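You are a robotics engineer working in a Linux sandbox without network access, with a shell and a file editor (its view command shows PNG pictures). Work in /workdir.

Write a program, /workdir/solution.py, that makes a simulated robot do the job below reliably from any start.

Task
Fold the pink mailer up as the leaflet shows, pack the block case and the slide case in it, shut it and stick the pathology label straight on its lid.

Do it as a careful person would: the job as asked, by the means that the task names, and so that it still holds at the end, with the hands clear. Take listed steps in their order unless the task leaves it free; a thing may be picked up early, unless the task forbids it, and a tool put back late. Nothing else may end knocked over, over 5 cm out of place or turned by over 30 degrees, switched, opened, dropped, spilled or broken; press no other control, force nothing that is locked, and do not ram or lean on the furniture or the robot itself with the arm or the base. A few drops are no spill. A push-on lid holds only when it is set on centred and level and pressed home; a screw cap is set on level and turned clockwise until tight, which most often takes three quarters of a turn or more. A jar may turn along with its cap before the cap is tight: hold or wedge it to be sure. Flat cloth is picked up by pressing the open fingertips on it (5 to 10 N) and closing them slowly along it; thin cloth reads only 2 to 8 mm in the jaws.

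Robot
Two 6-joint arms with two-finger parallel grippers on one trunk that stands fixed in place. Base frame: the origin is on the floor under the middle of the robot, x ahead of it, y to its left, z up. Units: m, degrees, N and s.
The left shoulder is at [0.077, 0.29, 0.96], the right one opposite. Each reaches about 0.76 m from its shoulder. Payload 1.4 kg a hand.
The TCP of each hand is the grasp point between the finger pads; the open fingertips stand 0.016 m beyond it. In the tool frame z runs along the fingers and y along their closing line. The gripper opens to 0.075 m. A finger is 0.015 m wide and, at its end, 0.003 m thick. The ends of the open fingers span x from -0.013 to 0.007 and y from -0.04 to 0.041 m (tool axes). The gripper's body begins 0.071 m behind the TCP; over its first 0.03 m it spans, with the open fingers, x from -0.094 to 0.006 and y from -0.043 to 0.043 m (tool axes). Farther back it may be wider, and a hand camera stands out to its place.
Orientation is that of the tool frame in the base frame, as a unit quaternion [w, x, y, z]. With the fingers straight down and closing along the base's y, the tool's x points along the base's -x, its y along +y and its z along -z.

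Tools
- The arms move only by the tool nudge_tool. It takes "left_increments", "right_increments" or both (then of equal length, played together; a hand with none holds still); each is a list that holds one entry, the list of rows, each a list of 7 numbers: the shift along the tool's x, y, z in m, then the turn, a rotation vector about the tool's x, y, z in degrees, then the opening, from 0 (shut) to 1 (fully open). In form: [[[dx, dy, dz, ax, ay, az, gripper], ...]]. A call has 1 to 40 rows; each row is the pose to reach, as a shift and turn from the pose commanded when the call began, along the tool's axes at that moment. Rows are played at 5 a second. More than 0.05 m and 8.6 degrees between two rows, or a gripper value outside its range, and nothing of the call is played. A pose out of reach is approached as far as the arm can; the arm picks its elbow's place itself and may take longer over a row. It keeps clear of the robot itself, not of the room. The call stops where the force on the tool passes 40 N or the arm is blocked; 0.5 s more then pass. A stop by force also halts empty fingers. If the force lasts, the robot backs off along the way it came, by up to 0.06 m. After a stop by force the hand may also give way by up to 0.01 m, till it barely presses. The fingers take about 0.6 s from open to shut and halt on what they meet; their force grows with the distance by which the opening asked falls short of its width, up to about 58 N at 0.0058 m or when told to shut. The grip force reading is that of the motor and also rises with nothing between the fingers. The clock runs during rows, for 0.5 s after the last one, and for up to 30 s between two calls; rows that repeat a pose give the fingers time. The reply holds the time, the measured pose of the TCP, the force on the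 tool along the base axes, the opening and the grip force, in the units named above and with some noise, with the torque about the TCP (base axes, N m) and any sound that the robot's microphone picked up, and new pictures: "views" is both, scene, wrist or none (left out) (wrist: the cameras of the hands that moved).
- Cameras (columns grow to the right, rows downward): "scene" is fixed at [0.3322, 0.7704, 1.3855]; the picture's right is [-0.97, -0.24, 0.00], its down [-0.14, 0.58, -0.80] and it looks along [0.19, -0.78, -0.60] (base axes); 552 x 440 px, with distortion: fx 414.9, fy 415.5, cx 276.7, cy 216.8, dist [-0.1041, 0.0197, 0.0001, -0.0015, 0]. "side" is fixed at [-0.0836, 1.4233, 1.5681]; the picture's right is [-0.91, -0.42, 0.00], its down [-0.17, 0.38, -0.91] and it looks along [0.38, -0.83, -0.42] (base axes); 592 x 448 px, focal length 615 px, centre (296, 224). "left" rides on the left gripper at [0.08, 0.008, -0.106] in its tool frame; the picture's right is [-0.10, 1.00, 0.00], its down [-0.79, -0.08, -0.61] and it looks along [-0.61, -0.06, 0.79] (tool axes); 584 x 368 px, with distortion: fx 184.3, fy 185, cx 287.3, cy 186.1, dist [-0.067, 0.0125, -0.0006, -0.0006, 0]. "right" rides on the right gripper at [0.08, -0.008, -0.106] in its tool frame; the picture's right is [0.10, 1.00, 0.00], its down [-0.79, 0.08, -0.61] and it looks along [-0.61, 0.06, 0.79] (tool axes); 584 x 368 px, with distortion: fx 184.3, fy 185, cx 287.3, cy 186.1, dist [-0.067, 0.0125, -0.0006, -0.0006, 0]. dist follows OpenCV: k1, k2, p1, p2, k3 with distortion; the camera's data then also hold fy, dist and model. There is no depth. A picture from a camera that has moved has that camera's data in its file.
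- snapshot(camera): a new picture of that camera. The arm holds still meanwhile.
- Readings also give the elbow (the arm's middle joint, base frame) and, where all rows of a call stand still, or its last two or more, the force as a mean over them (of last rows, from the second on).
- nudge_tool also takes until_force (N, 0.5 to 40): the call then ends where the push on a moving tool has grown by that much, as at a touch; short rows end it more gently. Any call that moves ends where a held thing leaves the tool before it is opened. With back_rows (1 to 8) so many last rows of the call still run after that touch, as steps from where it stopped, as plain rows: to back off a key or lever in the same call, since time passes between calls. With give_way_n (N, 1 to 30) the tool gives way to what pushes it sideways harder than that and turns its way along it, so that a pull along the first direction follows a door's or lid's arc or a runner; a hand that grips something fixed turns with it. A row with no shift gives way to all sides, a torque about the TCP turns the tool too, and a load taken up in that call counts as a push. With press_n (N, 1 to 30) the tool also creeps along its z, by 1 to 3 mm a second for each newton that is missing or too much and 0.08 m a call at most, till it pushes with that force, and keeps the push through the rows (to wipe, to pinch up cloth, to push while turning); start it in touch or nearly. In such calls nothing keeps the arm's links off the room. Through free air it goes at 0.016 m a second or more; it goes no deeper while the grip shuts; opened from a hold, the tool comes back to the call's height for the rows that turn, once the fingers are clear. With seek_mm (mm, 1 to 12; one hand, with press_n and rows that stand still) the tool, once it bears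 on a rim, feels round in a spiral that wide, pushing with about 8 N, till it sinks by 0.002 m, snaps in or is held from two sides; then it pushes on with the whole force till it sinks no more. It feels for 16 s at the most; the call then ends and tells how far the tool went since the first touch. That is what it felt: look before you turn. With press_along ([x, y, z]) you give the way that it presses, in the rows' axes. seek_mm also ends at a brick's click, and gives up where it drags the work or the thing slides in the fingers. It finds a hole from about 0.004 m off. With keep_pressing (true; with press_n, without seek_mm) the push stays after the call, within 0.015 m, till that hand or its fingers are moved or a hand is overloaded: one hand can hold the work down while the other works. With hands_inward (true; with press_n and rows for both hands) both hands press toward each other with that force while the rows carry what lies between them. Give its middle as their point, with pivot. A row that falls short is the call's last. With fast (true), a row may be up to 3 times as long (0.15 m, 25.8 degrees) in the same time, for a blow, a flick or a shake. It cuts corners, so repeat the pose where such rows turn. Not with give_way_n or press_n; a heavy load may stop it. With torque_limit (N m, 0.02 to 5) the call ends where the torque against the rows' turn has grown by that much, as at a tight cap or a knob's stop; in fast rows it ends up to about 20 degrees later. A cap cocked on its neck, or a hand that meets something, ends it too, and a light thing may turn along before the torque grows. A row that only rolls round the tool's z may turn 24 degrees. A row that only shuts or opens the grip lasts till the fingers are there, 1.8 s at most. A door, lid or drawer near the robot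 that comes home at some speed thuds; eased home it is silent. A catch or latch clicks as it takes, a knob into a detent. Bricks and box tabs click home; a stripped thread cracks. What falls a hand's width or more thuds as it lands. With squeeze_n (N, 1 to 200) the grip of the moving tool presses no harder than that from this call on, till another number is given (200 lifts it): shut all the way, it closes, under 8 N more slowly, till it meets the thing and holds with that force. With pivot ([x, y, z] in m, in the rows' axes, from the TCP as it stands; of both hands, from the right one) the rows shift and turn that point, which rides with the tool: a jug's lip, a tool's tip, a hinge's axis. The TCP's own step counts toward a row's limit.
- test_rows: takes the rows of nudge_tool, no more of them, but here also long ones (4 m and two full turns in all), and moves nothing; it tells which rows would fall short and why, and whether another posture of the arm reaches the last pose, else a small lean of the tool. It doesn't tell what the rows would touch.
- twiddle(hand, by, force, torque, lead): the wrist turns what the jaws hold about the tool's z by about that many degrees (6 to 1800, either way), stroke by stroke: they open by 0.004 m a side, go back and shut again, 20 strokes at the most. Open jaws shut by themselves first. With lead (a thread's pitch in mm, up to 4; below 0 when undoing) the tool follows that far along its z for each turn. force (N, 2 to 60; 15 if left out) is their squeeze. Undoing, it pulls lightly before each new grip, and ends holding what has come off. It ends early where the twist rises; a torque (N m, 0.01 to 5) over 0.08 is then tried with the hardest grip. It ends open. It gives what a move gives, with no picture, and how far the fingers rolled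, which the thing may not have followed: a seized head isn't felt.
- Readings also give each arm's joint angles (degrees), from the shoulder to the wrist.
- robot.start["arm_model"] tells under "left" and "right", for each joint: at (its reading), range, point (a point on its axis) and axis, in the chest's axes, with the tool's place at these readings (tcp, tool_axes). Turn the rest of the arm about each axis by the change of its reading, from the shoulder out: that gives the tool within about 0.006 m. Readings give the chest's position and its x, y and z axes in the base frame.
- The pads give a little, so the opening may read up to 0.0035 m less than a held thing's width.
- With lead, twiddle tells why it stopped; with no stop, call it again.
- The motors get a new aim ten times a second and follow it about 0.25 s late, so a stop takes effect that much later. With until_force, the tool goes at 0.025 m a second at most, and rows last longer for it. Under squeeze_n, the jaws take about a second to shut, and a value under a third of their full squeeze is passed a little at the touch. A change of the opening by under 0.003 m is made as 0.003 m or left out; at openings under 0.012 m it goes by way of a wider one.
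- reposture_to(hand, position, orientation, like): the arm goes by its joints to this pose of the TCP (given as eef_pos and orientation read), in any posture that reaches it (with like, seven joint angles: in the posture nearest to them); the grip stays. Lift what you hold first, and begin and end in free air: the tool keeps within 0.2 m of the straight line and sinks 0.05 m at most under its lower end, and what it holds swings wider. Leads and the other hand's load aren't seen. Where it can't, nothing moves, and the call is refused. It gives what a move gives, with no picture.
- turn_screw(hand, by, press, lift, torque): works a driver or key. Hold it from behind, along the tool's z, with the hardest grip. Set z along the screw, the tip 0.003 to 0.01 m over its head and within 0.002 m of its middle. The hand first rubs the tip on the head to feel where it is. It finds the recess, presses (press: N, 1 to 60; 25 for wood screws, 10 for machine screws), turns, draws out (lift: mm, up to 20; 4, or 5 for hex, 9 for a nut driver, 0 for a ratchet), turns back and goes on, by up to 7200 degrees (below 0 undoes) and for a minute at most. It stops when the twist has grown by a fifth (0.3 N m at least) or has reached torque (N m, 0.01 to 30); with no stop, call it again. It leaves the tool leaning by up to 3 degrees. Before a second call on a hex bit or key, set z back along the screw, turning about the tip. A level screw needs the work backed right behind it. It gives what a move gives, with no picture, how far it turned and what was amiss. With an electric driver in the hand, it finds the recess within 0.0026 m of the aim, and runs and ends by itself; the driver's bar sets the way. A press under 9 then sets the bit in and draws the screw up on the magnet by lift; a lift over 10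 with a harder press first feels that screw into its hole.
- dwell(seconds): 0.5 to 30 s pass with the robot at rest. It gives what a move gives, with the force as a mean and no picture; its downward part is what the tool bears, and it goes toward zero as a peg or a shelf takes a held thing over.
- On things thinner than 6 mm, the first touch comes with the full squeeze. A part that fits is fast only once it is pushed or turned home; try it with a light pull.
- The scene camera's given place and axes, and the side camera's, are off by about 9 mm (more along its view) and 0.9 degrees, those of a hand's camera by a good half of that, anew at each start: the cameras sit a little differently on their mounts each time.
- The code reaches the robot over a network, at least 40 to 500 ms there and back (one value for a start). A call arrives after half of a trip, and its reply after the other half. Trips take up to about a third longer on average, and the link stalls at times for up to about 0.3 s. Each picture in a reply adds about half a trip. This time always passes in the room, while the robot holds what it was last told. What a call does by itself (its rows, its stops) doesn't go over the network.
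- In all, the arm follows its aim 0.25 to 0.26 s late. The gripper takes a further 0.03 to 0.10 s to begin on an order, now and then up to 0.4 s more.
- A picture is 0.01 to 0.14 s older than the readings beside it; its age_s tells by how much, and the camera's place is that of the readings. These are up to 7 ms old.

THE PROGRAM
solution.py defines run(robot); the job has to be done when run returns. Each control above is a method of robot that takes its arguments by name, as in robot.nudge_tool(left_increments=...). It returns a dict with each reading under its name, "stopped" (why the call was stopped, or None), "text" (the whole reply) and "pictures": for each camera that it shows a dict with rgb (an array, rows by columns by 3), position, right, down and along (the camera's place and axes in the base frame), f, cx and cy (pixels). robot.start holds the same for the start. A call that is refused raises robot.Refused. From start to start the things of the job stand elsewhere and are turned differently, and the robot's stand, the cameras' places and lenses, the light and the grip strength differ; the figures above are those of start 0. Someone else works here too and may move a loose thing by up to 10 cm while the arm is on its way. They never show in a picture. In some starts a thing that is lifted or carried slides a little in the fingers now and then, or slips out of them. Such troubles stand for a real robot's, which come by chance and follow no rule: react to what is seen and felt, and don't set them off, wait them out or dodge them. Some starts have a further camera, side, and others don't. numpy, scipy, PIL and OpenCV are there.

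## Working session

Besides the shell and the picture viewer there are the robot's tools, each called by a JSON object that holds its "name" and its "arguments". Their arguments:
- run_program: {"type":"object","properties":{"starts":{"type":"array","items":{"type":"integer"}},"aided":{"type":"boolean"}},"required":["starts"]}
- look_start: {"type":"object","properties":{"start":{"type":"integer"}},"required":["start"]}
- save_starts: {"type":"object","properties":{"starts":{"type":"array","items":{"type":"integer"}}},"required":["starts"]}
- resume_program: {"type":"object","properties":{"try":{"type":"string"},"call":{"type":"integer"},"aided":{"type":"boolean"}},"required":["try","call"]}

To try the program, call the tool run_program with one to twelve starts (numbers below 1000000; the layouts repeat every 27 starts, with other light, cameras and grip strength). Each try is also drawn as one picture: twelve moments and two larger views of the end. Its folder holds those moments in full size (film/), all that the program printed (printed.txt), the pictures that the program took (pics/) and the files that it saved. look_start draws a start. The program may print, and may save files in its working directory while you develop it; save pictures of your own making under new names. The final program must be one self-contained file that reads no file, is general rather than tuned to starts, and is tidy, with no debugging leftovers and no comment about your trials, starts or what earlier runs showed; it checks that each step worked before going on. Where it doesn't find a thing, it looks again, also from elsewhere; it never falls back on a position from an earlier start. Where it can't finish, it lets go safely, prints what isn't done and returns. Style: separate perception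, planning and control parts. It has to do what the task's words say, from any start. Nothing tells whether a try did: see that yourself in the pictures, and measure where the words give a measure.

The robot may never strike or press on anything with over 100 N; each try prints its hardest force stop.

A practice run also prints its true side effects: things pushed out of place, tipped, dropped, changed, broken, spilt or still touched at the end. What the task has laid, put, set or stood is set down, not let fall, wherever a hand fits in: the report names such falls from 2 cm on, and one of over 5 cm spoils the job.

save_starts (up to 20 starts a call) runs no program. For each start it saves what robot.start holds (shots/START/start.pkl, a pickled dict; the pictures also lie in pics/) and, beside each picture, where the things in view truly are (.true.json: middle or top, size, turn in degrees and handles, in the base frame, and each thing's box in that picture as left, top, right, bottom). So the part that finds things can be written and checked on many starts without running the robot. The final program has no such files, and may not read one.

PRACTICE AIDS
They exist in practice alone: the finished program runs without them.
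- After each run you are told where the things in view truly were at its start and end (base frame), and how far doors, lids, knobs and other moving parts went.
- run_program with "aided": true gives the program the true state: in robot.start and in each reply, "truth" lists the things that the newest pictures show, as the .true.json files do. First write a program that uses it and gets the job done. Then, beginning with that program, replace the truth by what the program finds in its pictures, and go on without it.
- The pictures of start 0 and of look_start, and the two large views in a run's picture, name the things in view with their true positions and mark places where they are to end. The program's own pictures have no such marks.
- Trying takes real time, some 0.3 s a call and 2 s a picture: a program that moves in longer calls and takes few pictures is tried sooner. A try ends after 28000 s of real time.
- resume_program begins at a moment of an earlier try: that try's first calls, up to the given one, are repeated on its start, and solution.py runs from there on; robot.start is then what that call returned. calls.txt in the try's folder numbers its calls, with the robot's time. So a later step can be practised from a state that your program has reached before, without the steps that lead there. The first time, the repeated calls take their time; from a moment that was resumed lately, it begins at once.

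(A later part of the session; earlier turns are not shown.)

{"name": "run_program", "arguments": {"starts": [3,5,6,7,9,10,11,12], "aided": true}}

```text
start 3: the program ran to its end; ended at 202 s after 147 calls; force stops 0; side effects: none; picture: runs/076_start3/film.png
truly, at the start (base frame, m): pink mailer middle [0.431, 0.208, 0.741], turned -58.0 degrees; block case middle [0.554, -0.137, 0.758], turned -96.0 degrees; pink mailer inside top [0.434, 0.211, 0.743], turned -58.0 degrees; slide case middle [0.482, -0.129, 0.757], turned -96.0 degrees; pathology label middle [0.654, -0.148, 0.823], turned -96.0 degrees; pink mailer front wall middle [0.361, 0.165, 0.741], turned to 0.0 degrees (shut 90.0, open 0.0); pink mailer left front ear middle [0.308, 0.252, 0.741], turned to -0.0 degrees (shut 90.0, open 0.0); pink mailer right front ear middle [0.417, 0.078, 0.741], turned to -0.0 degrees (shut 90.0, open 0.0); pink mailer left outer wall middle [0.37, 0.306, 0.741], turned to -0.0 degrees (shut 90.0, open 0.0); pink mailer right outer wall middle [0.492, 0.111, 0.741], turned to -0.0 degrees (shut 90.0, open 0.0); pink mailer left wall top middle [0.351, 0.335, 0.741], turned to -0.0 degrees (shut 90.0, open 0.0); pink mailer right wall top middle [0.511, 0.082, 0.741], turned to -0.0 degrees (shut 90.0, open 0.0); pink mailer left inner wall middle [0.333, 0.364, 0.741], turned to -0.0 degrees (shut 90.0, open 0.0); pink mailer back wall middle [0.502, 0.253, 0.741], turned to -0.0 degrees (shut 90.0, open 0.0); pink mailer right inner wall middle [0.529, 0.053, 0.741], turned to -0.0 degrees (shut 90.0, open 0.0); pink mailer left back ear middle [0.446, 0.339, 0.741], turned to 0.0 degrees (shut 90.0, open 0.0)
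truly, at the end (base frame, m): pink mailer middle [0.426, 0.167, 0.742], turned -82.0 degrees; block case middle [0.554, -0.138, 0.758], turned -96.0 degrees; pink mailer inside top [0.43, 0.167, 0.743], turned -82.0 degrees; slide case middle [0.482, -0.13, 0.757], turned -96.0 degrees; pathology label middle [0.654, -0.148, 0.823], turned -96.0 degrees; pink mailer left front ear middle [0.332, 0.258, 0.742], turned to 0.0 degrees (shut 90.0, open 0.0); pink mailer left inner wall middle [0.402, 0.349, 0.741], turned to 0.1 degrees (shut 90.0, open 0.0); pink mailer left wall top middle [0.406, 0.315, 0.742], turned to -0.1 degrees (shut 90.0, open 0.0); pink mailer left outer wall middle [0.411, 0.281, 0.742], turned to -0.0 degrees (shut 90.0, open 0.0); pink mailer front wall middle [0.344, 0.156, 0.742], turned to -0.0 degrees (shut 90.0, open 0.0); pink mailer left back ear middle [0.493, 0.279, 0.742], turned to 0.0 degrees (shut 90.0, open 0.0); pink mailer back wall middle [0.509, 0.178, 0.742], turned to -0.0 degrees (shut 90.0, open 0.0); pink mailer left lid wing middle [0.576, 0.283, 0.742], turned to 0.0 degrees (shut 90.0, open 0.0); pink mailer right front ear middle [0.359, 0.054, 0.742], turned to -0.0 degrees (shut 90.0, open 0.0); pink mailer right outer wall middle [0.441, 0.053, 0.742], turned to 0.1 degrees (shut 90.0, open 0.0); pink mailer lid middle [0.589, 0.189, 0.742], turned to 0.0 degrees (shut 90.0, open 0.0)
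truly, parts that move: pink mailer front wall turns from 90 (shut) to 0 (open) degrees: 0 at the start, 0 to 0 on the way, -0 at the end; pink mailer left front ear turns from 90 (shut) to 0 (open) degrees: -0 at the start, -0 to -0 on the way, 0 at the end; pink mailer right front ear turns from 90 (shut) to 0 (open) degrees: -0 at the start, -0 to -0 on the way, -0 at the end; pink mailer left outer wall turns from 90 (shut) to 0 (open) degrees: -0 at the start, -0 to -0 on the way, -0 at the end; pink mailer right outer wall turns from 90 (shut) to 0 (open) degrees: -0 at the start, -0.1 to 0.1 on the way, 0.1 at the end; pink mailer left wall top turns from 90 (shut) to 0 (open) degrees: -0 at the start, -0.1 to 0.2 on the way, -0.1 at the end; pink mailer right wall top turns from 90 (shut) to 0 (open) degrees: -0 at the start, -0 to -0 on the way, -0 at the end; pink mailer left inner wall turns from 90 (shut) to 0 (open) degrees: -0 at the start, -0 to 0.1 on the way, 0.1 at the end
Stopped: sliding the blank into place did not work. Not done: sliding the blank into place, studying the blank, bending a front ear up, bending the front wall up, folding the front wall, folding the left front ear, bending the left back ear up, folding the left back ear, folding the right front ear, bending the right back ear up, folding the right back ear, making the back and right walls, making the left wall, packing the block case, packing the slide case, folding the tuck flap, folding the right wing, folding the left wing, shutting the lid, peeling the label off, laying the label on the lid, pressing the label down.

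start 5: the program ran to its end; ended at 1134 s after 580 calls; force stops 0; side effects: none; picture: runs/076_start5/film.png
truly, at the start (base frame, m): pink mailer middle [0.383, -0.009, 0.741], turned -105.0 degrees; block case middle [0.532, -0.299, 0.758], turned -90.0 degrees; pink mailer inside top [0.387, -0.01, 0.743], turned -105.0 degrees; slide case middle [0.46, -0.299, 0.757], turned -90.0 degrees; pathology label middle [0.633, -0.298, 0.823], turned -90.0 degrees; pink mailer front wall middle [0.303, 0.013, 0.741], turned to 0.0 degrees (shut 90.0, open 0.0); pink mailer left front ear middle [0.332, 0.112, 0.741], turned to -0.0 degrees (shut 90.0, open 0.0); pink mailer right front ear middle [0.277, -0.086, 0.741], turned to -0.0 degrees (shut 90.0, open 0.0); pink mailer left outer wall middle [0.414, 0.102, 0.741], turned to -0.0 degrees (shut 90.0, open 0.0); pink mailer right inner wall middle [0.335, -0.186, 0.741], turned to -0.0 degrees (shut 90.0, open 0.0); pink mailer right outer wall middle [0.353, -0.12, 0.741], turned to -0.0 degrees (shut 90.0, open 0.0); pink mailer left wall top middle [0.423, 0.136, 0.741], turned to -0.0 degrees (shut 90.0, open 0.0); pink mailer right wall top middle [0.344, -0.153, 0.741], turned to -0.0 degrees (shut 90.0, open 0.0); pink mailer back wall middle [0.463, -0.031, 0.741], turned to -0.0 degrees (shut 90.0, open 0.0); pink mailer left inner wall middle [0.432, 0.168, 0.741], turned to -0.0 degrees (shut 90.0, open 0.0); pink mailer left back ear middle [0.489, 0.068, 0.741], turned to 0.0 degrees (shut 90.0, open 0.0)
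truly, at the end (base frame, m): pink mailer middle [0.418, 0.028, 0.741], turned -90.0 degrees; block case middle [0.404, -0.002, 0.753], turned 180.0 degrees; pink mailer inside top [0.422, 0.028, 0.743], turned -90.0 degrees; slide case middle [0.411, 0.057, 0.752], turned 180.0 degrees; pathology label middle [0.633, -0.298, 0.823], turned -90.0 degrees; pink mailer left wall top middle [0.419, 0.108, 0.804], turned to 92.0 degrees (shut 90.0, open 0.0); pink mailer left lid wing middle [0.425, 0.096, 0.835], turned to 99.9 degrees (shut 90.0, open 0.0); pink mailer left front ear middle [0.39, 0.108, 0.772], turned to 89.9 degrees (shut 90.0, open 0.0); pink mailer left outer wall middle [0.419, 0.112, 0.773], turned to 89.6 degrees (shut 90.0, open 0.0); pink mailer left inner wall middle [0.419, 0.104, 0.774], turned to 87.4 degrees (shut 90.0, open 0.0); pink mailer left back ear middle [0.448, 0.108, 0.772], turned to 90.0 degrees (shut 90.0, open 0.0); pink mailer right wall top middle [0.418, -0.052, 0.805], turned to 81.6 degrees (shut 90.0, open 0.0); pink mailer right lid wing middle [0.424, -0.041, 0.835], turned to 97.3 degrees (shut 90.0, open 0.0); pink mailer tuck flap middle [0.405, 0.028, 0.914], turned to -4.3 degrees (shut 90.0, open 0.0); dispatch board middle [0.582, -0.298, 0.744], turned -90.0 degrees; pink mailer right front ear middle [0.389, -0.052, 0.772], turned to 89.5 degrees (shut 90.0, open 0.0)
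truly, parts that move: pink mailer front wall turns from 90 (shut) to 0 (open) degrees: 0 at the start, 0 to 150.4 on the way, 89.6 at the end; pink mailer left front ear turns from 90 (shut) to 0 (open) degrees: -0 at the start, -41.5 to 162.4 on the way, 89.9 at the end; pink mailer right front ear turns from 90 (shut) to 0 (open) degrees: -0 at the start, -41.7 to 161.5 on the way, 89.5 at the end; pink mailer left outer wall turns from 90 (shut) to 0 (open) degrees: -0 at the start, -0 to 90.4 on the way, 89.6 at the end; pink mailer right inner wall turns from 90 (shut) to 0 (open) degrees: -0 at the start, -0 to 100.7 on the way, 97.8 at the end; pink mailer right outer wall turns from 90 (shut) to 0 (open) degrees: -0 at the start, -0.1 to 90.7 on the way, 89.6 at the end; pink mailer left wall top turns from 90 (shut) to 0 (open) degrees: -0 at the start, -0 to 98.2 on the way, 92 at the end; pink mailer right wall top turns from 90 (shut) to 0 (open) degrees: -0 at the start, -0 to 98.7 on the way, 81.6 at the end
Stopped: folding the tuck flap did not work. Not done: folding the tuck flap, shutting the lid, peeling the label off, laying the label on the lid, pressing the label down.

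start 6: the program ran to its end; ended at 645 s after 370 calls; force stops 0; side effects: none; picture: runs/076_start6/film.png
truly, at the start (base frame, m): pink mailer middle [0.417, 0.056, 0.741], turned -106.0 degrees; block case middle [0.577, -0.292, 0.758], turned -93.0 degrees; pink mailer inside top [0.421, 0.055, 0.743], turned -106.0 degrees; slide case middle [0.505, -0.289, 0.757], turned -93.0 degrees; pathology label middle [0.677, -0.298, 0.823], turned -93.0 degrees; pink mailer right inner wall middle [0.365, -0.12, 0.741], turned to -0.0 degrees (shut 90.0, open 0.0); pink mailer front wall middle [0.338, 0.08, 0.741], turned to 0.0 degrees (shut 90.0, open 0.0); pink mailer right front ear middle [0.31, -0.019, 0.741], turned to -0.0 degrees (shut 90.0, open 0.0); pink mailer right wall top middle [0.375, -0.087, 0.741], turned to -0.0 degrees (shut 90.0, open 0.0); pink mailer left front ear middle [0.368, 0.178, 0.741], turned to -0.0 degrees (shut 90.0, open 0.0); pink mailer right outer wall middle [0.385, -0.054, 0.741], turned to -0.0 degrees (shut 90.0, open 0.0); pink mailer right back ear middle [0.466, -0.065, 0.741], turned to 0.0 degrees (shut 90.0, open 0.0); pink mailer left outer wall middle [0.45, 0.167, 0.741], turned to -0.0 degrees (shut 90.0, open 0.0); pink mailer right lid wing middle [0.548, -0.081, 0.741], turned to 0.0 degrees (shut 90.0, open 0.0); pink mailer back wall middle [0.497, 0.033, 0.741], turned to -0.0 degrees (shut 90.0, open 0.0); pink mailer left wall top middle [0.46, 0.2, 0.741], turned to -0.0 degrees (shut 90.0, open 0.0)
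truly, at the end (base frame, m): pink mailer middle [0.421, 0.04, 0.741], turned -97.0 degrees; block case middle [0.627, -0.257, 0.758], turned -94.0 degrees; pink mailer inside top [0.425, 0.04, 0.743], turned -97.0 degrees; slide case middle [0.505, -0.289, 0.757], turned -93.0 degrees; pathology label middle [0.677, -0.298, 0.823], turned -93.0 degrees; pink mailer left wall top middle [0.431, 0.12, 0.805], turned to 81.4 degrees (shut 90.0, open 0.0); pink mailer left lid wing middle [0.486, 0.128, 0.854], turned to 0.3 degrees (shut 90.0, open 0.0); pink mailer left front ear middle [0.402, 0.123, 0.772], turned to 89.5 degrees (shut 90.0, open 0.0); pink mailer left outer wall middle [0.432, 0.123, 0.773], turned to 89.6 degrees (shut 90.0, open 0.0); pink mailer left inner wall middle [0.431, 0.116, 0.775], turned to 97.9 degrees (shut 90.0, open 0.0); pink mailer left back ear middle [0.46, 0.116, 0.772], turned to 89.5 degrees (shut 90.0, open 0.0); pink mailer front wall middle [0.37, 0.046, 0.773], turned to 89.1 degrees (shut 90.0, open 0.0); pink mailer tuck flap middle [0.476, 0.033, 0.932], turned to -0.0 degrees (shut 90.0, open 0.0); pink mailer right lid wing middle [0.463, -0.061, 0.854], turned to 0.0 degrees (shut 90.0, open 0.0); pink mailer lid middle [0.474, 0.034, 0.854], turned to -0.0 degrees (shut 90.0, open 0.0); pink mailer right wall top middle [0.412, -0.04, 0.805], turned to 82.2 degrees (shut 90.0, open 0.0)
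truly, parts that move: pink mailer right inner wall turns from 90 (shut) to 0 (open) degrees: -0 at the start, -0 to 104.4 on the way, 97.1 at the end; pink mailer front wall turns from 90 (shut) to 0 (open) degrees: 0 at the start, 0 to 150.4 on the way, 89.1 at the end; pink mailer right front ear turns from 90 (shut) to 0 (open) degrees: -0 at the start, -41.6 to 157.9 on the way, 89.4 at the end; pink mailer right wall top turns from 90 (shut) to 0 (open) degrees: -0 at the start, -0.1 to 98.8 on the way, 82.2 at the end; pink mailer left front ear turns from 90 (shut) to 0 (open) degrees: -0 at the start, -41.3 to 157.2 on the way, 89.5 at the end; pink mailer right outer wall turns from 90 (shut) to 0 (open) degrees: -0 at the start, -0 to 90.6 on the way, 89.6 at the end; pink mailer right back ear turns from 90 (shut) to 0 (open) degrees: 0 at the start, 0 to 172 on the way, 89.5 at the end; pink mailer left outer wall turns from 90 (shut) to 0 (open) degrees: -0 at the start, -0 to 90.4 on the way, 89.6 at the end
Stopped: packing the block case did not work. Not done: packing the block case, packing the slide case, folding the tuck flap, folding the right wing, folding the left wing, shutting the lid, peeling the label off, laying the label on the lid, pressing the label down.

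start 7: the program ran to its end; ended at 1269 s after 728 calls; force stops 0; side effects: none; picture: runs/076_start7/film.png
truly, at the start (base frame, m): pink mailer middle [0.344, 0.199, 0.741], turned -131.0 degrees; block case middle [0.474, -0.135, 0.758], turned -91.0 degrees; pink mailer inside top [0.347, 0.196, 0.743], turned -131.0 degrees; slide case middle [0.402, -0.134, 0.757], turned -91.0 degrees; pathology label middle [0.574, -0.137, 0.823], turned -91.0 degrees; pink mailer right outer wall middle [0.268, 0.113, 0.741], turned to -0.0 degrees (shut 90.0, open 0.0); pink mailer front wall middle [0.282, 0.254, 0.741], turned to 0.0 degrees (shut 90.0, open 0.0); pink mailer right front ear middle [0.215, 0.176, 0.741], turned to -0.0 degrees (shut 90.0, open 0.0); pink mailer right wall top middle [0.245, 0.087, 0.741], turned to -0.0 degrees (shut 90.0, open 0.0); pink mailer right lid wing middle [0.404, 0.019, 0.741], turned to 0.0 degrees (shut 90.0, open 0.0); pink mailer right back ear middle [0.337, 0.068, 0.741], turned to 0.0 degrees (shut 90.0, open 0.0); pink mailer back wall middle [0.406, 0.144, 0.741], turned to -0.0 degrees (shut 90.0, open 0.0); pink mailer right inner wall middle [0.222, 0.061, 0.741], turned to -0.0 degrees (shut 90.0, open 0.0); pink mailer left front ear middle [0.35, 0.33, 0.741], turned to -0.0 degrees (shut 90.0, open 0.0); pink mailer left outer wall middle [0.42, 0.285, 0.741], turned to -0.0 degrees (shut 90.0, open 0.0); dispatch board middle [0.524, -0.136, 0.744], turned -91.0 degrees
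truly, at the end (base frame, m): pink mailer middle [0.436, 0.051, 0.742], turned -95.0 degrees; block case middle [0.432, 0.023, 0.753], turned 175.0 degrees; pink mailer inside top [0.44, 0.051, 0.743], turned -95.0 degrees; slide case middle [0.438, 0.079, 0.752], turned 175.0 degrees; pathology label middle [0.436, 0.035, 0.804], turned -96.0 degrees; pink mailer left front ear middle [0.371, 0.15, 0.769], turned to -55.1 degrees (shut 90.0, open 0.0); pink mailer left wall top middle [0.444, 0.131, 0.805], turned to 83.5 degrees (shut 90.0, open 0.0); pink mailer left outer wall middle [0.444, 0.134, 0.773], turned to 89.6 degrees (shut 90.0, open 0.0); pink mailer left inner wall middle [0.443, 0.127, 0.775], turned to 95.8 degrees (shut 90.0, open 0.0); pink mailer left lid wing middle [0.444, 0.118, 0.78], turned to 100.9 degrees (shut 90.0, open 0.0); pink mailer left back ear middle [0.472, 0.128, 0.771], turned to 89.5 degrees (shut 90.0, open 0.0); pink mailer front wall middle [0.381, 0.056, 0.773], turned to 81.8 degrees (shut 90.0, open 0.0); pink mailer tuck flap middle [0.388, 0.055, 0.772], turned to 87.9 degrees (shut 90.0, open 0.0); pink mailer lid middle [0.437, 0.051, 0.802], turned to 91.5 degrees (shut 90.0, open 0.0); pink mailer back wall middle [0.487, 0.046, 0.773], turned to 91.2 degrees (shut 90.0, open 0.0); pink mailer right front ear middle [0.354, -0.035, 0.769], turned to -55.6 degrees (shut 90.0, open 0.0)
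truly, parts that move: pink mailer right outer wall turns from 90 (shut) to 0 (open) degrees: -0 at the start, -0.1 to 90.1 on the way, 89.6 at the end; pink mailer front wall turns from 90 (shut) to 0 (open) degrees: 0 at the start, 0 to 156.7 on the way, 81.8 at the end; pink mailer right front ear turns from 90 (shut) to 0 (open) degrees: -0 at the start, -66.5 to -0 on the way, -55.6 at the end; pink mailer right wall top turns from 90 (shut) to 0 (open) degrees: -0 at the start, -0 to 92.2 on the way, 80.9 at the end; pink mailer right lid wing turns from 90 (shut) to 0 (open) degrees: 0 at the start, 0 to 166.8 on the way, 97.4 at the end; pink mailer right back ear turns from 90 (shut) to 0 (open) degrees: 0 at the start, 0 to 165.9 on the way, 89.5 at the end; pink mailer back wall turns from 90 (shut) to 0 (open) degrees: -0 at the start, -0 to 91.2 on the way, 91.2 at the end; pink mailer right inner wall turns from 90 (shut) to 0 (open) degrees: -0 at the start, -1.6 to 107.4 on the way, 98.4 at the end

start 9: the program ran to its end; ended at 417 s after 165 calls; force stops 0; side effects: none; picture: runs/076_start9/film.png
truly, at the start (base frame, m): pink mailer middle [0.484, 0.245, 0.741], turned -58.0 degrees; block case middle [0.637, -0.127, 0.758], turned -98.0 degrees; pink mailer inside top [0.488, 0.247, 0.743], turned -58.0 degrees; slide case middle [0.565, -0.117, 0.757], turned -98.0 degrees; pathology label middle [0.736, -0.141, 0.823], turned -98.0 degrees; pink mailer left front ear middle [0.361, 0.289, 0.741], turned to -0.0 degrees (shut 90.0, open 0.0); pink mailer front wall middle [0.414, 0.201, 0.741], turned to 0.0 degrees (shut 90.0, open 0.0); pink mailer left outer wall middle [0.424, 0.343, 0.741], turned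 to -0.0 degrees (shut 90.0, open 0.0); pink mailer left wall top middle [0.405, 0.372, 0.741], turned to -0.0 degrees (shut 90.0, open 0.0); pink mailer left inner wall middle [0.387, 0.401, 0.741], turned to -0.0 degrees (shut 90.0, open 0.0); pink mailer right front ear middle [0.469, 0.115, 0.741], turned to -0.0 degrees (shut 90.0, open 0.0); pink mailer left back ear middle [0.499, 0.375, 0.741], turned to 0.0 degrees (shut 90.0, open 0.0); pink mailer back wall middle [0.555, 0.289, 0.741], turned to -0.0 degrees (shut 90.0, open 0.0); pink mailer right outer wall middle [0.545, 0.147, 0.741], turned to -0.0 degrees (shut 90.0, open 0.0); pink mailer right wall top middle [0.563, 0.118, 0.741], turned to -0.0 degrees (shut 90.0, open 0.0); pink mailer right back ear middle [0.607, 0.201, 0.741], turned to 0.0 degrees (shut 90.0, open 0.0)
truly, at the end (base frame, m): pink mailer middle [0.518, 0.187, 0.742], turned -92.0 degrees; block case middle [0.637, -0.127, 0.758], turned -98.0 degrees; pink mailer inside top [0.522, 0.187, 0.743], turned -92.0 degrees; slide case middle [0.566, -0.117, 0.757], turned -98.0 degrees; pathology label middle [0.736, -0.141, 0.823], turned -98.0 degrees; pink mailer left front ear middle [0.439, 0.292, 0.742], turned to 0.0 degrees (shut 90.0, open 0.0); pink mailer front wall middle [0.435, 0.189, 0.742], turned to -0.0 degrees (shut 90.0, open 0.0); pink mailer left wall top middle [0.522, 0.336, 0.742], turned to -0.0 degrees (shut 90.0, open 0.0); pink mailer left outer wall middle [0.521, 0.302, 0.742], turned to -0.0 degrees (shut 90.0, open 0.0); pink mailer left inner wall middle [0.523, 0.37, 0.741], turned to 0.0 degrees (shut 90.0, open 0.0); pink mailer right front ear middle [0.433, 0.087, 0.742], turned to -0.0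 degrees (shut 90.0, open 0.0); pink mailer left back ear middle [0.602, 0.287, 0.742], turned to 0.0 degrees (shut 90.0, open 0.0); pink mailer back wall middle [0.601, 0.184, 0.742], turned to -0.0 degrees (shut 90.0, open 0.0); pink mailer right outer wall middle [0.514, 0.072, 0.742], turned to 0.0 degrees (shut 90.0, open 0.0); pink mailer right wall top middle [0.513, 0.037, 0.742], turned to 0.0 degrees (shut 90.0, open 0.0); pink mailer left lid wing middle [0.685, 0.277, 0.742], turned to 0.0 degrees (shut 90.0, open 0.0)
truly, parts that move: pink mailer left front ear turns from 90 (shut) to 0 (open) degrees: -0 at the start, -0 to -0 on the way, 0 at the end; pink mailer front wall turns from 90 (shut) to 0 (open) degrees: 0 at the start, 0 to 0 on the way, -0 at the end; pink mailer left outer wall turns from 90 (shut) to 0 (open) degrees: -0 at the start, -0 to -0 on the way, -0 at the end; pink mailer left wall top turns from 90 (shut) to 0 (open) degrees: -0 at the start, -0 to -0 on the way, -0 at the end; pink mailer left inner wall turns from 90 (shut) to 0 (open) degrees: -0 at the start, -0 to -0 on the way, 0 at the end; pink mailer right front ear turns from 90 (shut) to 0 (open) degrees: -0 at the start, -0 to -0 on the way, -0 at the end; pink mailer left back ear turns from 90 (shut) to 0 (open) degrees: 0 at the start, 0 to 0 on the way, 0 at the end; pink mailer back wall turns from 90 (shut) to 0 (open) degrees: -0 at the start, -0 to -0 on the way, -0 at the end
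Stopped: bending a front ear up did not work. Not done: bending a front ear up, bending the front wall up, folding the front wall, folding the left front ear, bending the left back ear up, folding the left back ear, folding the right front ear, bending the right back ear up, folding the right back ear, making the back and right walls, making the left wall, packing the block case, packing the slide case, folding the tuck flap, folding the right wing, folding the left wing, shutting the lid, peeling the label off, laying the label on the lid, pressing the label down.

start 10: the program ran to its end; ended at 804 s after 455 calls; force stops 0; side effects: post blocks was dropped, not set down; block case was let fall 10 cm into its place; picture: runs/076_start10/film.png
truly, at the start (base frame, m): pink mailer middle [0.475, -0.003, 0.741], turned -89.0 degrees; block case middle [0.593, -0.292, 0.758], turned -86.0 degrees; pink mailer inside top [0.479, -0.003, 0.743], turned -89.0 degrees; slide case middle [0.522, -0.298, 0.757], turned -86.0 degrees; pathology label middle [0.694, -0.285, 0.823], turned -86.0 degrees; pink mailer left front ear middle [0.392, 0.099, 0.741], turned to -0.0 degrees (shut 90.0, open 0.0); pink mailer front wall middle [0.392, -0.004, 0.741], turned to 0.0 degrees (shut 90.0, open 0.0); pink mailer right front ear middle [0.395, -0.107, 0.741], turned to -0.0 degrees (shut 90.0, open 0.0); pink mailer left outer wall middle [0.474, 0.112, 0.741], turned to -0.0 degrees (shut 90.0, open 0.0); pink mailer left wall top middle [0.474, 0.147, 0.741], turned to -0.0 degrees (shut 90.0, open 0.0); pink mailer left inner wall middle [0.473, 0.181, 0.741], turned to -0.0 degrees (shut 90.0, open 0.0); pink mailer right outer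 wall middle [0.476, -0.118, 0.741], turned to -0.0 degrees (shut 90.0, open 0.0); pink mailer right wall top middle [0.477, -0.153, 0.741], turned to -0.0 degrees (shut 90.0, open 0.0); pink mailer left back ear middle [0.556, 0.1, 0.741], turned to 0.0 degrees (shut 90.0, open 0.0); pink mailer back wall middle [0.558, -0.002, 0.741], turned to -0.0 degrees (shut 90.0, open 0.0); pink mailer right inner wall middle [0.477, -0.187, 0.741], turned to -0.0 degrees (shut 90.0, open 0.0)
truly, at the end (base frame, m): pink mailer middle [0.421, 0.045, 0.741], turned -91.0 degrees; block case middle [0.628, -0.403, 0.754], turned -96.0 degrees; pink mailer inside top [0.425, 0.045, 0.743], turned -91.0 degrees; slide case middle [0.521, -0.297, 0.757], turned -86.0 degrees; pathology label middle [0.694, -0.285, 0.823], turned -86.0 degrees; pink mailer left lid wing middle [0.475, 0.14, 0.854], turned to 1.0 degrees (shut 90.0, open 0.0); pink mailer left wall top middle [0.422, 0.125, 0.805], turned to 79.7 degrees (shut 90.0, open 0.0); pink mailer left front ear middle [0.392, 0.125, 0.772], turned to 89.5 degrees (shut 90.0, open 0.0); pink mailer left outer wall middle [0.422, 0.128, 0.773], turned to 89.6 degrees (shut 90.0, open 0.0); pink mailer left inner wall middle [0.422, 0.121, 0.775], turned to 99.5 degrees (shut 90.0, open 0.0); pink mailer left back ear middle [0.451, 0.125, 0.772], turned to 89.5 degrees (shut 90.0, open 0.0); pink mailer right lid wing middle [0.473, -0.051, 0.854], turned to 0.3 degrees (shut 90.0, open 0.0); pink mailer tuck flap middle [0.475, 0.044, 0.932], turned to 0.1 degrees (shut 90.0, open 0.0); pink mailer front wall middle [0.369, 0.045, 0.773], turned to 89.2 degrees (shut 90.0, open 0.0); pink mailer right wall top middle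 [0.42, -0.035, 0.805], turned to 79.5 degrees (shut 90.0, open 0.0); pink mailer lid middle [0.474, 0.044, 0.854], turned to 0.0 degrees (shut 90.0, open 0.0)
truly, parts that move: pink mailer left front ear turns from 90 (shut) to 0 (open) degrees: -0 at the start, -50.6 to 161.3 on the way, 89.5 at the end; pink mailer front wall turns from 90 (shut) to 0 (open) degrees: 0 at the start, 0 to 152.8 on the way, 89.2 at the end; pink mailer right front ear turns from 90 (shut) to 0 (open) degrees: -0 at the start, -50.6 to 162.2 on the way, 89.7 at the end; pink mailer left outer wall turns from 90 (shut) to 0 (open) degrees: -0 at the start, -0 to 90.4 on the way, 89.6 at the end; pink mailer left wall top turns from 90 (shut) to 0 (open) degrees: -0 at the start, -0.1 to 98.2 on the way, 79.7 at the end; pink mailer left inner wall turns from 90 (shut) to 0 (open) degrees: -0 at the start, -0 to 100.6 on the way, 99.5 at the end; pink mailer right outer wall turns from 90 (shut) to 0 (open) degrees: -0 at the start, -0 to 90.6 on the way, 89.7 at the end; pink mailer right wall top turns from 90 (shut) to 0 (open) degrees: -0 at the start, -0 to 87.2 on the way, 79.5 at the end
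Stopped: packing the block case did not work. Not done: packing the block case, packing the slide case, folding the tuck flap, folding the right wing, folding the left wing, shutting the lid, peeling the label off, laying the label on the lid, pressing the label down.

start 11: the program ran to its end; ended at 555 s after 253 calls; force stops 0; side effects: none; picture: runs/076_start11/film.png
truly, at the start (base frame, m): pink mailer middle [0.439, 0.167, 0.741], turned -85.0 degrees; block case middle [0.511, -0.188, 0.758], turned -97.0 degrees; pink mailer inside top [0.443, 0.167, 0.743], turned -85.0 degrees; slide case middle [0.44, -0.18, 0.757], turned -97.0 degrees; pathology label middle [0.611, -0.2, 0.823], turned -97.0 degrees; pink mailer front wall middle [0.357, 0.16, 0.741], turned to 0.0 degrees (shut 90.0, open 0.0); pink mailer right front ear middle [0.367, 0.058, 0.741], turned to -0.0 degrees (shut 90.0, open 0.0); pink mailer left front ear middle [0.35, 0.262, 0.741], turned to -0.0 degrees (shut 90.0, open 0.0); pink mailer right outer wall middle [0.449, 0.052, 0.741], turned to -0.0 degrees (shut 90.0, open 0.0); pink mailer left outer wall middle [0.43, 0.281, 0.741], turned to -0.0 degrees (shut 90.0, open 0.0); pink mailer right wall top middle [0.452, 0.018, 0.741], turned to -0.0 degrees (shut 90.0, open 0.0); pink mailer left wall top middle [0.427, 0.316, 0.741], turned to -0.0 degrees (shut 90.0, open 0.0); pink mailer right inner wall middle [0.455, -0.016, 0.741], turned to -0.0 degrees (shut 90.0, open 0.0); pink mailer back wall middle [0.522, 0.174, 0.741], turned to -0.0 degrees (shut 90.0, open 0.0); pink mailer right back ear middle [0.529, 0.071, 0.741], turned to 0.0 degrees (shut 90.0, open 0.0); pink mailer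 left inner wall middle [0.424, 0.35, 0.741], turned to -0.0 degrees (shut 90.0, open 0.0)
truly, at the end (base frame, m): pink mailer middle [0.411, 0.13, 0.742], turned -88.0 degrees; block case middle [0.511, -0.188, 0.758], turned -97.0 degrees; pink mailer inside top [0.415, 0.13, 0.743], turned -88.0 degrees; slide case middle [0.44, -0.18, 0.757], turned -97.0 degrees; pathology label middle [0.611, -0.2, 0.823], turned -97.0 degrees; pink mailer left inner wall middle [0.404, 0.313, 0.742], turned to 0.0 degrees (shut 90.0, open 0.0); pink mailer left front ear middle [0.369, 0.206, 0.777], turned to 95.1 degrees (shut 90.0, open 0.0); pink mailer left wall top middle [0.406, 0.279, 0.742], turned to -0.0 degrees (shut 90.0, open 0.0); pink mailer left outer wall middle [0.407, 0.245, 0.742], turned to 0.0 degrees (shut 90.0, open 0.0); pink mailer front wall middle [0.35, 0.128, 0.771], turned to 72.8 degrees (shut 90.0, open 0.0); pink mailer left back ear middle [0.49, 0.21, 0.764], turned to 97.1 degrees (shut 90.0, open 0.0); dispatch board middle [0.561, -0.194, 0.744], turned -97.0 degrees; pink mailer back wall middle [0.494, 0.133, 0.741], turned to 0.0 degrees (shut 90.0, open 0.0); pink mailer right inner wall middle [0.417, -0.054, 0.742], turned to 0.0 degrees (shut 90.0, open 0.0); pink mailer left lid wing middle [0.572, 0.231, 0.742], turned to 0.0 degrees (shut 90.0, open 0.0); pink mailer right front ear middle [0.347, 0.026, 0.768], turned to -19.2 degrees (shut 90.0, open 0.0)
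truly, parts that move: pink mailer front wall turns from 90 (shut) to 0 (open) degrees: 0 at the start, 0 to 152 on the way, 72.8 at the end; pink mailer right front ear turns from 90 (shut) to 0 (open) degrees: -0 at the start, -48 to -0 on the way, -19.2 at the end; pink mailer left front ear turns from 90 (shut) to 0 (open) degrees: -0 at the start, -48 to 161.2 on the way, 95.1 at the end; pink mailer right outer wall turns from 90 (shut) to 0 (open) degrees: -0 at the start, -0 to 0.4 on the way, 0.2 at the end; pink mailer left outer wall turns from 90 (shut) to 0 (open) degrees: -0 at the start, -0 to 0.1 on the way, 0 at the end; pink mailer right wall top turns from 90 (shut) to 0 (open) degrees: -0 at the start, -0 to -0 on the way, -0 at the end; pink mailer left wall top turns from 90 (shut) to 0 (open) degrees: -0 at the start, -0 to -0 on the way, -0 at the end; pink mailer right inner wall turns from 90 (shut) to 0 (open) degrees: -0 at the start, -0 to -0 on the way, 0 at the end
Stopped: folding the right front ear did not work. Not done: folding the right front ear, bending the right back ear up, folding the right back ear, making the back and right walls, making the left wall, packing the block case, packing the slide case, folding the tuck flap, folding the right wing, folding the left wing, shutting the lid, peeling the label off, laying the label on the lid, pressing the label down.

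start 12: the program ran to its end; ended at 1057 s after 700 calls; force stops 0; side effects: none; picture: runs/076_start12/film.png
truly, at the start (base frame, m): pink mailer middle [0.377, 0.054, 0.741], turned -109.0 degrees; block case middle [0.556, -0.238, 0.758], turned -97.0 degrees; pink mailer inside top [0.381, 0.052, 0.743], turned -109.0 degrees; slide case middle [0.485, -0.23, 0.757], turned -97.0 degrees; pathology label middle [0.656, -0.25, 0.823], turned -97.0 degrees; pink mailer front wall middle [0.299, 0.08, 0.741], turned to 0.0 degrees (shut 90.0, open 0.0); pink mailer right front ear middle [0.267, -0.017, 0.741], turned to -0.0 degrees (shut 90.0, open 0.0); pink mailer left front ear middle [0.333, 0.177, 0.741], turned to -0.0 degrees (shut 90.0, open 0.0); pink mailer right outer wall middle [0.34, -0.055, 0.741], turned to -0.0 degrees (shut 90.0, open 0.0); pink mailer right wall top middle [0.329, -0.088, 0.741], turned to -0.0 degrees (shut 90.0, open 0.0); pink mailer left outer wall middle [0.414, 0.162, 0.741], turned to -0.0 degrees (shut 90.0, open 0.0); pink mailer right inner wall middle [0.318, -0.12, 0.741], turned to -0.0 degrees (shut 90.0, open 0.0); pink mailer back wall middle [0.456, 0.027, 0.741], turned to -0.0 degrees (shut 90.0, open 0.0); pink mailer right back ear middle [0.421, -0.07, 0.741], turned to 0.0 degrees (shut 90.0, open 0.0); pink mailer left wall top middle [0.425, 0.195, 0.741], turned to -0.0 degrees (shut 90.0, open 0.0); pink mailer left back ear middle [0.487, 0.124, 0.741], turned to 0.0 degrees (shut 90.0, open 0.0)
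truly, at the end (base frame, m): pink mailer middle [0.41, 0.008, 0.741], turned -84.0 degrees; block case middle [0.402, -0.018, 0.753], turned -173.0 degrees; pink mailer inside top [0.414, 0.009, 0.743], turned -84.0 degrees; slide case middle [0.402, 0.04, 0.752], turned -175.0 degrees; pathology label middle [0.656, -0.25, 0.823], turned -97.0 degrees; pink mailer left wall top middle [0.401, 0.088, 0.804], turned to 90.5 degrees (shut 90.0, open 0.0); pink mailer left lid wing middle [0.398, 0.077, 0.814], turned to 96.7 degrees (shut 90.0, open 0.0); pink mailer right wall top middle [0.419, -0.071, 0.805], turned to 79.5 degrees (shut 90.0, open 0.0); pink mailer left outer wall middle [0.4, 0.091, 0.773], turned to 89.6 degrees (shut 90.0, open 0.0); pink mailer left front ear middle [0.372, 0.085, 0.772], turned to 89.4 degrees (shut 90.0, open 0.0); pink mailer right lid wing middle [0.414, -0.06, 0.814], turned to 99.9 degrees (shut 90.0, open 0.0); pink mailer right front ear middle [0.39, -0.075, 0.772], turned to 89.5 degrees (shut 90.0, open 0.0); pink mailer left inner wall middle [0.401, 0.084, 0.774], turned to 88.8 degrees (shut 90.0, open 0.0); pink mailer left back ear middle [0.429, 0.091, 0.771], turned to 89.5 degrees (shut 90.0, open 0.0); pink mailer right outer wall middle [0.419, -0.075, 0.773], turned to 89.6 degrees (shut 90.0, open 0.0); pink mailer right inner wall middle [0.418, -0.068, 0.775], turned to 99.7 degrees (shut 90.0, open 0.0)
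truly, parts that move: pink mailer front wall turns from 90 (shut) to 0 (open) degrees: 0 at the start, 0 to 150.3 on the way, 89.4 at the end; pink mailer right front ear turns from 90 (shut) to 0 (open) degrees: -0 at the start, -41.4 to 162.3 on the way, 89.5 at the end; pink mailer left front ear turns from 90 (shut) to 0 (open) degrees: -0 at the start, -41.1 to 156.7 on the way, 89.4 at the end; pink mailer right outer wall turns from 90 (shut) to 0 (open) degrees: -0 at the start, -0 to 90.6 on the way, 89.6 at the end; pink mailer right wall top turns from 90 (shut) to 0 (open) degrees: -0 at the start, -0 to 91.9 on the way, 79.5 at the end; pink mailer left outer wall turns from 90 (shut) to 0 (open) degrees: -0 at the start, -0 to 90.4 on the way, 89.6 at the end; pink mailer right inner wall turns from 90 (shut) to 0 (open) degrees: -0 at the start, -1.6 to 111.2 on the way, 99.7 at the end; pink mailer back wall turns from 90 (shut) to 0 (open) degrees: -0 at the start, -0 to 91.2 on the way, 91.1 at the end
Stopped: folding the tuck flap did not work. Not done: folding the tuck flap, shutting the lid, peeling the label off, laying the label on the lid, pressing the label down.
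```

```bash
cd /workdir
cat dev/s.sh; dev/s.sh 076 | cut -c1-900
```

```text
#!/bin/bash
# step sequence of runs: s.sh 070
for r in /workdir/runs/$1*; do echo "--- $(basename $r)"; grep "^==\|FAIL" $r/log.txt | sed 's/ | call / /; s/ [0-9]*s$//; s/== //; s/ the / /g; s/FAILURE/!!/; s/ing / /; s/slid blank into place/slide/; s/left /l-/; s/right /r-/' | cut -c1-${W:-80} | tr '\n' ';'; echo; done
--- 076_start10
slide 18;study blank 27;bend a front ear up 49;bend front wall up 62;rais front wall 72;slide 85;straighten l-front ear 95;fold front wall 108;slide 135;fold l-front ear 145;bend l-back ear up 159;fold l-back ear 173;fold r-front ear 194;bend r-back ear up 207; !! mailer has moved approach<hold_down<hold_floor;slide 218;bend r-back ear up 227;fold r-back ear 240;mak back and r-walls 261;mak l-wall 339;pack block case 371; !! block case is not in hand check_hold<pack;pack block case 406; !! there is no room for hands choose<best_grip<hover;pack block case 424; !! there is no room for hands choose<best_grip<hover;pack block case 431; !! there is no room for hands choose<best_grip<hover;pack block case 438; !! there is no room for hands choose<best_grip<hover;pack block case 445; !! there is no room for hands choose<best_grip<hover; !! pack block case did not work ;end call 455 804s M(421 4
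--- 076_start11
slide 18;study blank 27;bend a front ear up 49;bend front wall up 62;rais front wall 76;straighten l-front ear 89;fold front wall 99;slide 124;fold l-front ear 134;bend l-back ear up 148;fold l-back ear 162;fold r-front ear 181;fold r-front ear 194;fold r-front ear 205;fold r-front ear 216;fold r-front ear 227;fold r-front ear 238; !! fold r-front ear did not work ;end call 253 555s M(411 130 2|-88 t0) F=73 RFE=-19 LFE=95 LBE=97;
--- 076_start12
slide 18;study blank 27;bend a front ear up 49;bend front wall up 62;rais front wall 74;straighten l-front ear 87;fold front wall 97;fold l-front ear 124;bend l-back ear up 139;fold l-back ear 153;fold r-front ear 172;slide 185;bend r-back ear up 195;fold r-back ear 210;mak back and r-walls 231;mak l-wall 296;slid box into place 328;pack block case 349;pack slide case 373;fold tuck flap 396;fold r-wing 417;fold l-wing 436;shutt lid 465;slid box into place 528;slid box into place 563;slid box into place 583;shutt lid 605;fold tuck flap 666; !! there is no room for hands choose<fit_beside<hold_wall;fold tuck flap 673; !! there is no room for hands choose<fit_beside<hold_wall;fold tuck flap 679; !! there is no room for hands choose<fit_beside<hold_wall;fold tuck flap 685; !! there is no room for hands choose<fit_beside<hold_wall;fold tuck flap 691; !! there is no room for hands choose<fit_b
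--- 076_start3
slide 18;slide 27;slide 36;slide 45;slide 54;slide 63;slide 72;slide 81;slide 90;slide 99;slide 108;slide 117;slide 126;slide 135; !! slide did not work ;end call 147 202s M(426 167 2|-82 t0) ;
--- 076_start5
slide 18;study blank 27;bend a front ear up 49;bend front wall up 62;rais front wall 72;straighten l-front ear 85;fold front wall 95;fold l-front ear 122;bend l-back ear up 137;slide 151;fold l-back ear 161;fold r-front ear 185;bend r-back ear up 198;fold r-back ear 212;mak back and r-walls 233;mak l-wall 291;pack block case 326;pack slide case 357;fold tuck flap 381;fold r-wing 400;fold l-wing 419;shutt lid 447; !! tuck flap has slipped from finger tuck_in<shut_lid;slid box into place 485;slid box into place 502;slid box into place 525;fold tuck flap 547; !! there is no room for hands choose<fit_beside<hold_wall;fold tuck flap 553; !! there is no room for hands choose<fit_beside<hold_wall;fold tuck flap 559; !! there is no room for hands choose<fit_beside<hold_wall;fold tuck flap 565; !! there is no room for hands choose<fit_beside<hold_wall;fold tuck flap 571; !! there is no room for h
--- 076_start6
slide 18;study blank 27;bend a front ear up 49;bend front wall up 62;rais front wall 72;straighten l-front ear 87;fold front wall 97;fold l-front ear 124;bend l-back ear up 135;fold l-back ear 145;fold r-front ear 166;bend r-back ear up 179;fold r-back ear 193;mak back and r-walls 214;mak l-wall 284;pack block case 316; !! there is no room for hands choose<best_grip<hover;pack block case 332; !! there is no room for hands choose<best_grip<hover;pack block case 339; !! there is no room for hands choose<best_grip<hover;pack block case 346; !! there is no room for hands choose<best_grip<hover;pack block case 353; !! there is no room for hands choose<best_grip<hover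;pack block case 360; !! there is no room for hands choose<best_grip<hover; !! pack block case did not work ;end call 370 645s M(421 40 1|-97 t0) F=89 B=89? RFE=89? RBE=90? RO=90? RT=82 RI=;
--- 076_start7
slide 18;slide 27;study blank 36;bend a front ear up 56;bend front wall up 73;rais front wall 95;straighten l-front ear 112;fold front wall 122;fold front wall 149;fold front wall 164;fold front wall 179;fold front wall 194;fold l-front ear 209;bend l-back ear up 220;fold l-back ear 232;fold r-front ear 253;slide 266;fold r-front ear 276;bend r-back ear up 290;bend r-back ear up 304;fold r-back ear 316;mak back and r-walls 339;mak l-wall 417;slid box into place 458;pack block case 478;pack slide case 503;fold tuck flap 527;fold r-wing 546;fold l-wing 565;fold l-wing 592;shutt lid 609;peel label off 673;lay label on lid 690;press label down 708;end call 728 1269s M(436 51 2|-95 t0) F=82 B=91 Lid=92 Tk=88 RFE=-56 RBE=90? RO=;
--- 076_start9
slide 18;slide 27;study blank 36;bend a front ear up 54; !! a move was cut short: stopped in row 10 (r-hand): arm was blocked; commanded;bend a front ear up 69; !! a move was cut short: stopped in row 10 (r-hand): arm was blocked; commanded;bend a front ear up 84; !! a move was cut short: stopped in row 10 (r-hand): arm was blocked; commanded;slide 99;bend a front ear up 108; !! a move was cut short: stopped in row 10 (r-hand): arm was blocked; commanded;bend a front ear up 123; !! a move was cut short: stopped in row 10 (r-hand): arm was blocked; commanded;bend a front ear up 138; !! a move was cut short: stopped in row 10 (r-hand): arm was blocked; commanded;slide 153; !! bend a front ear up did not work ;end call 165 417s M(518 187 2|-92 t0) ;
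```

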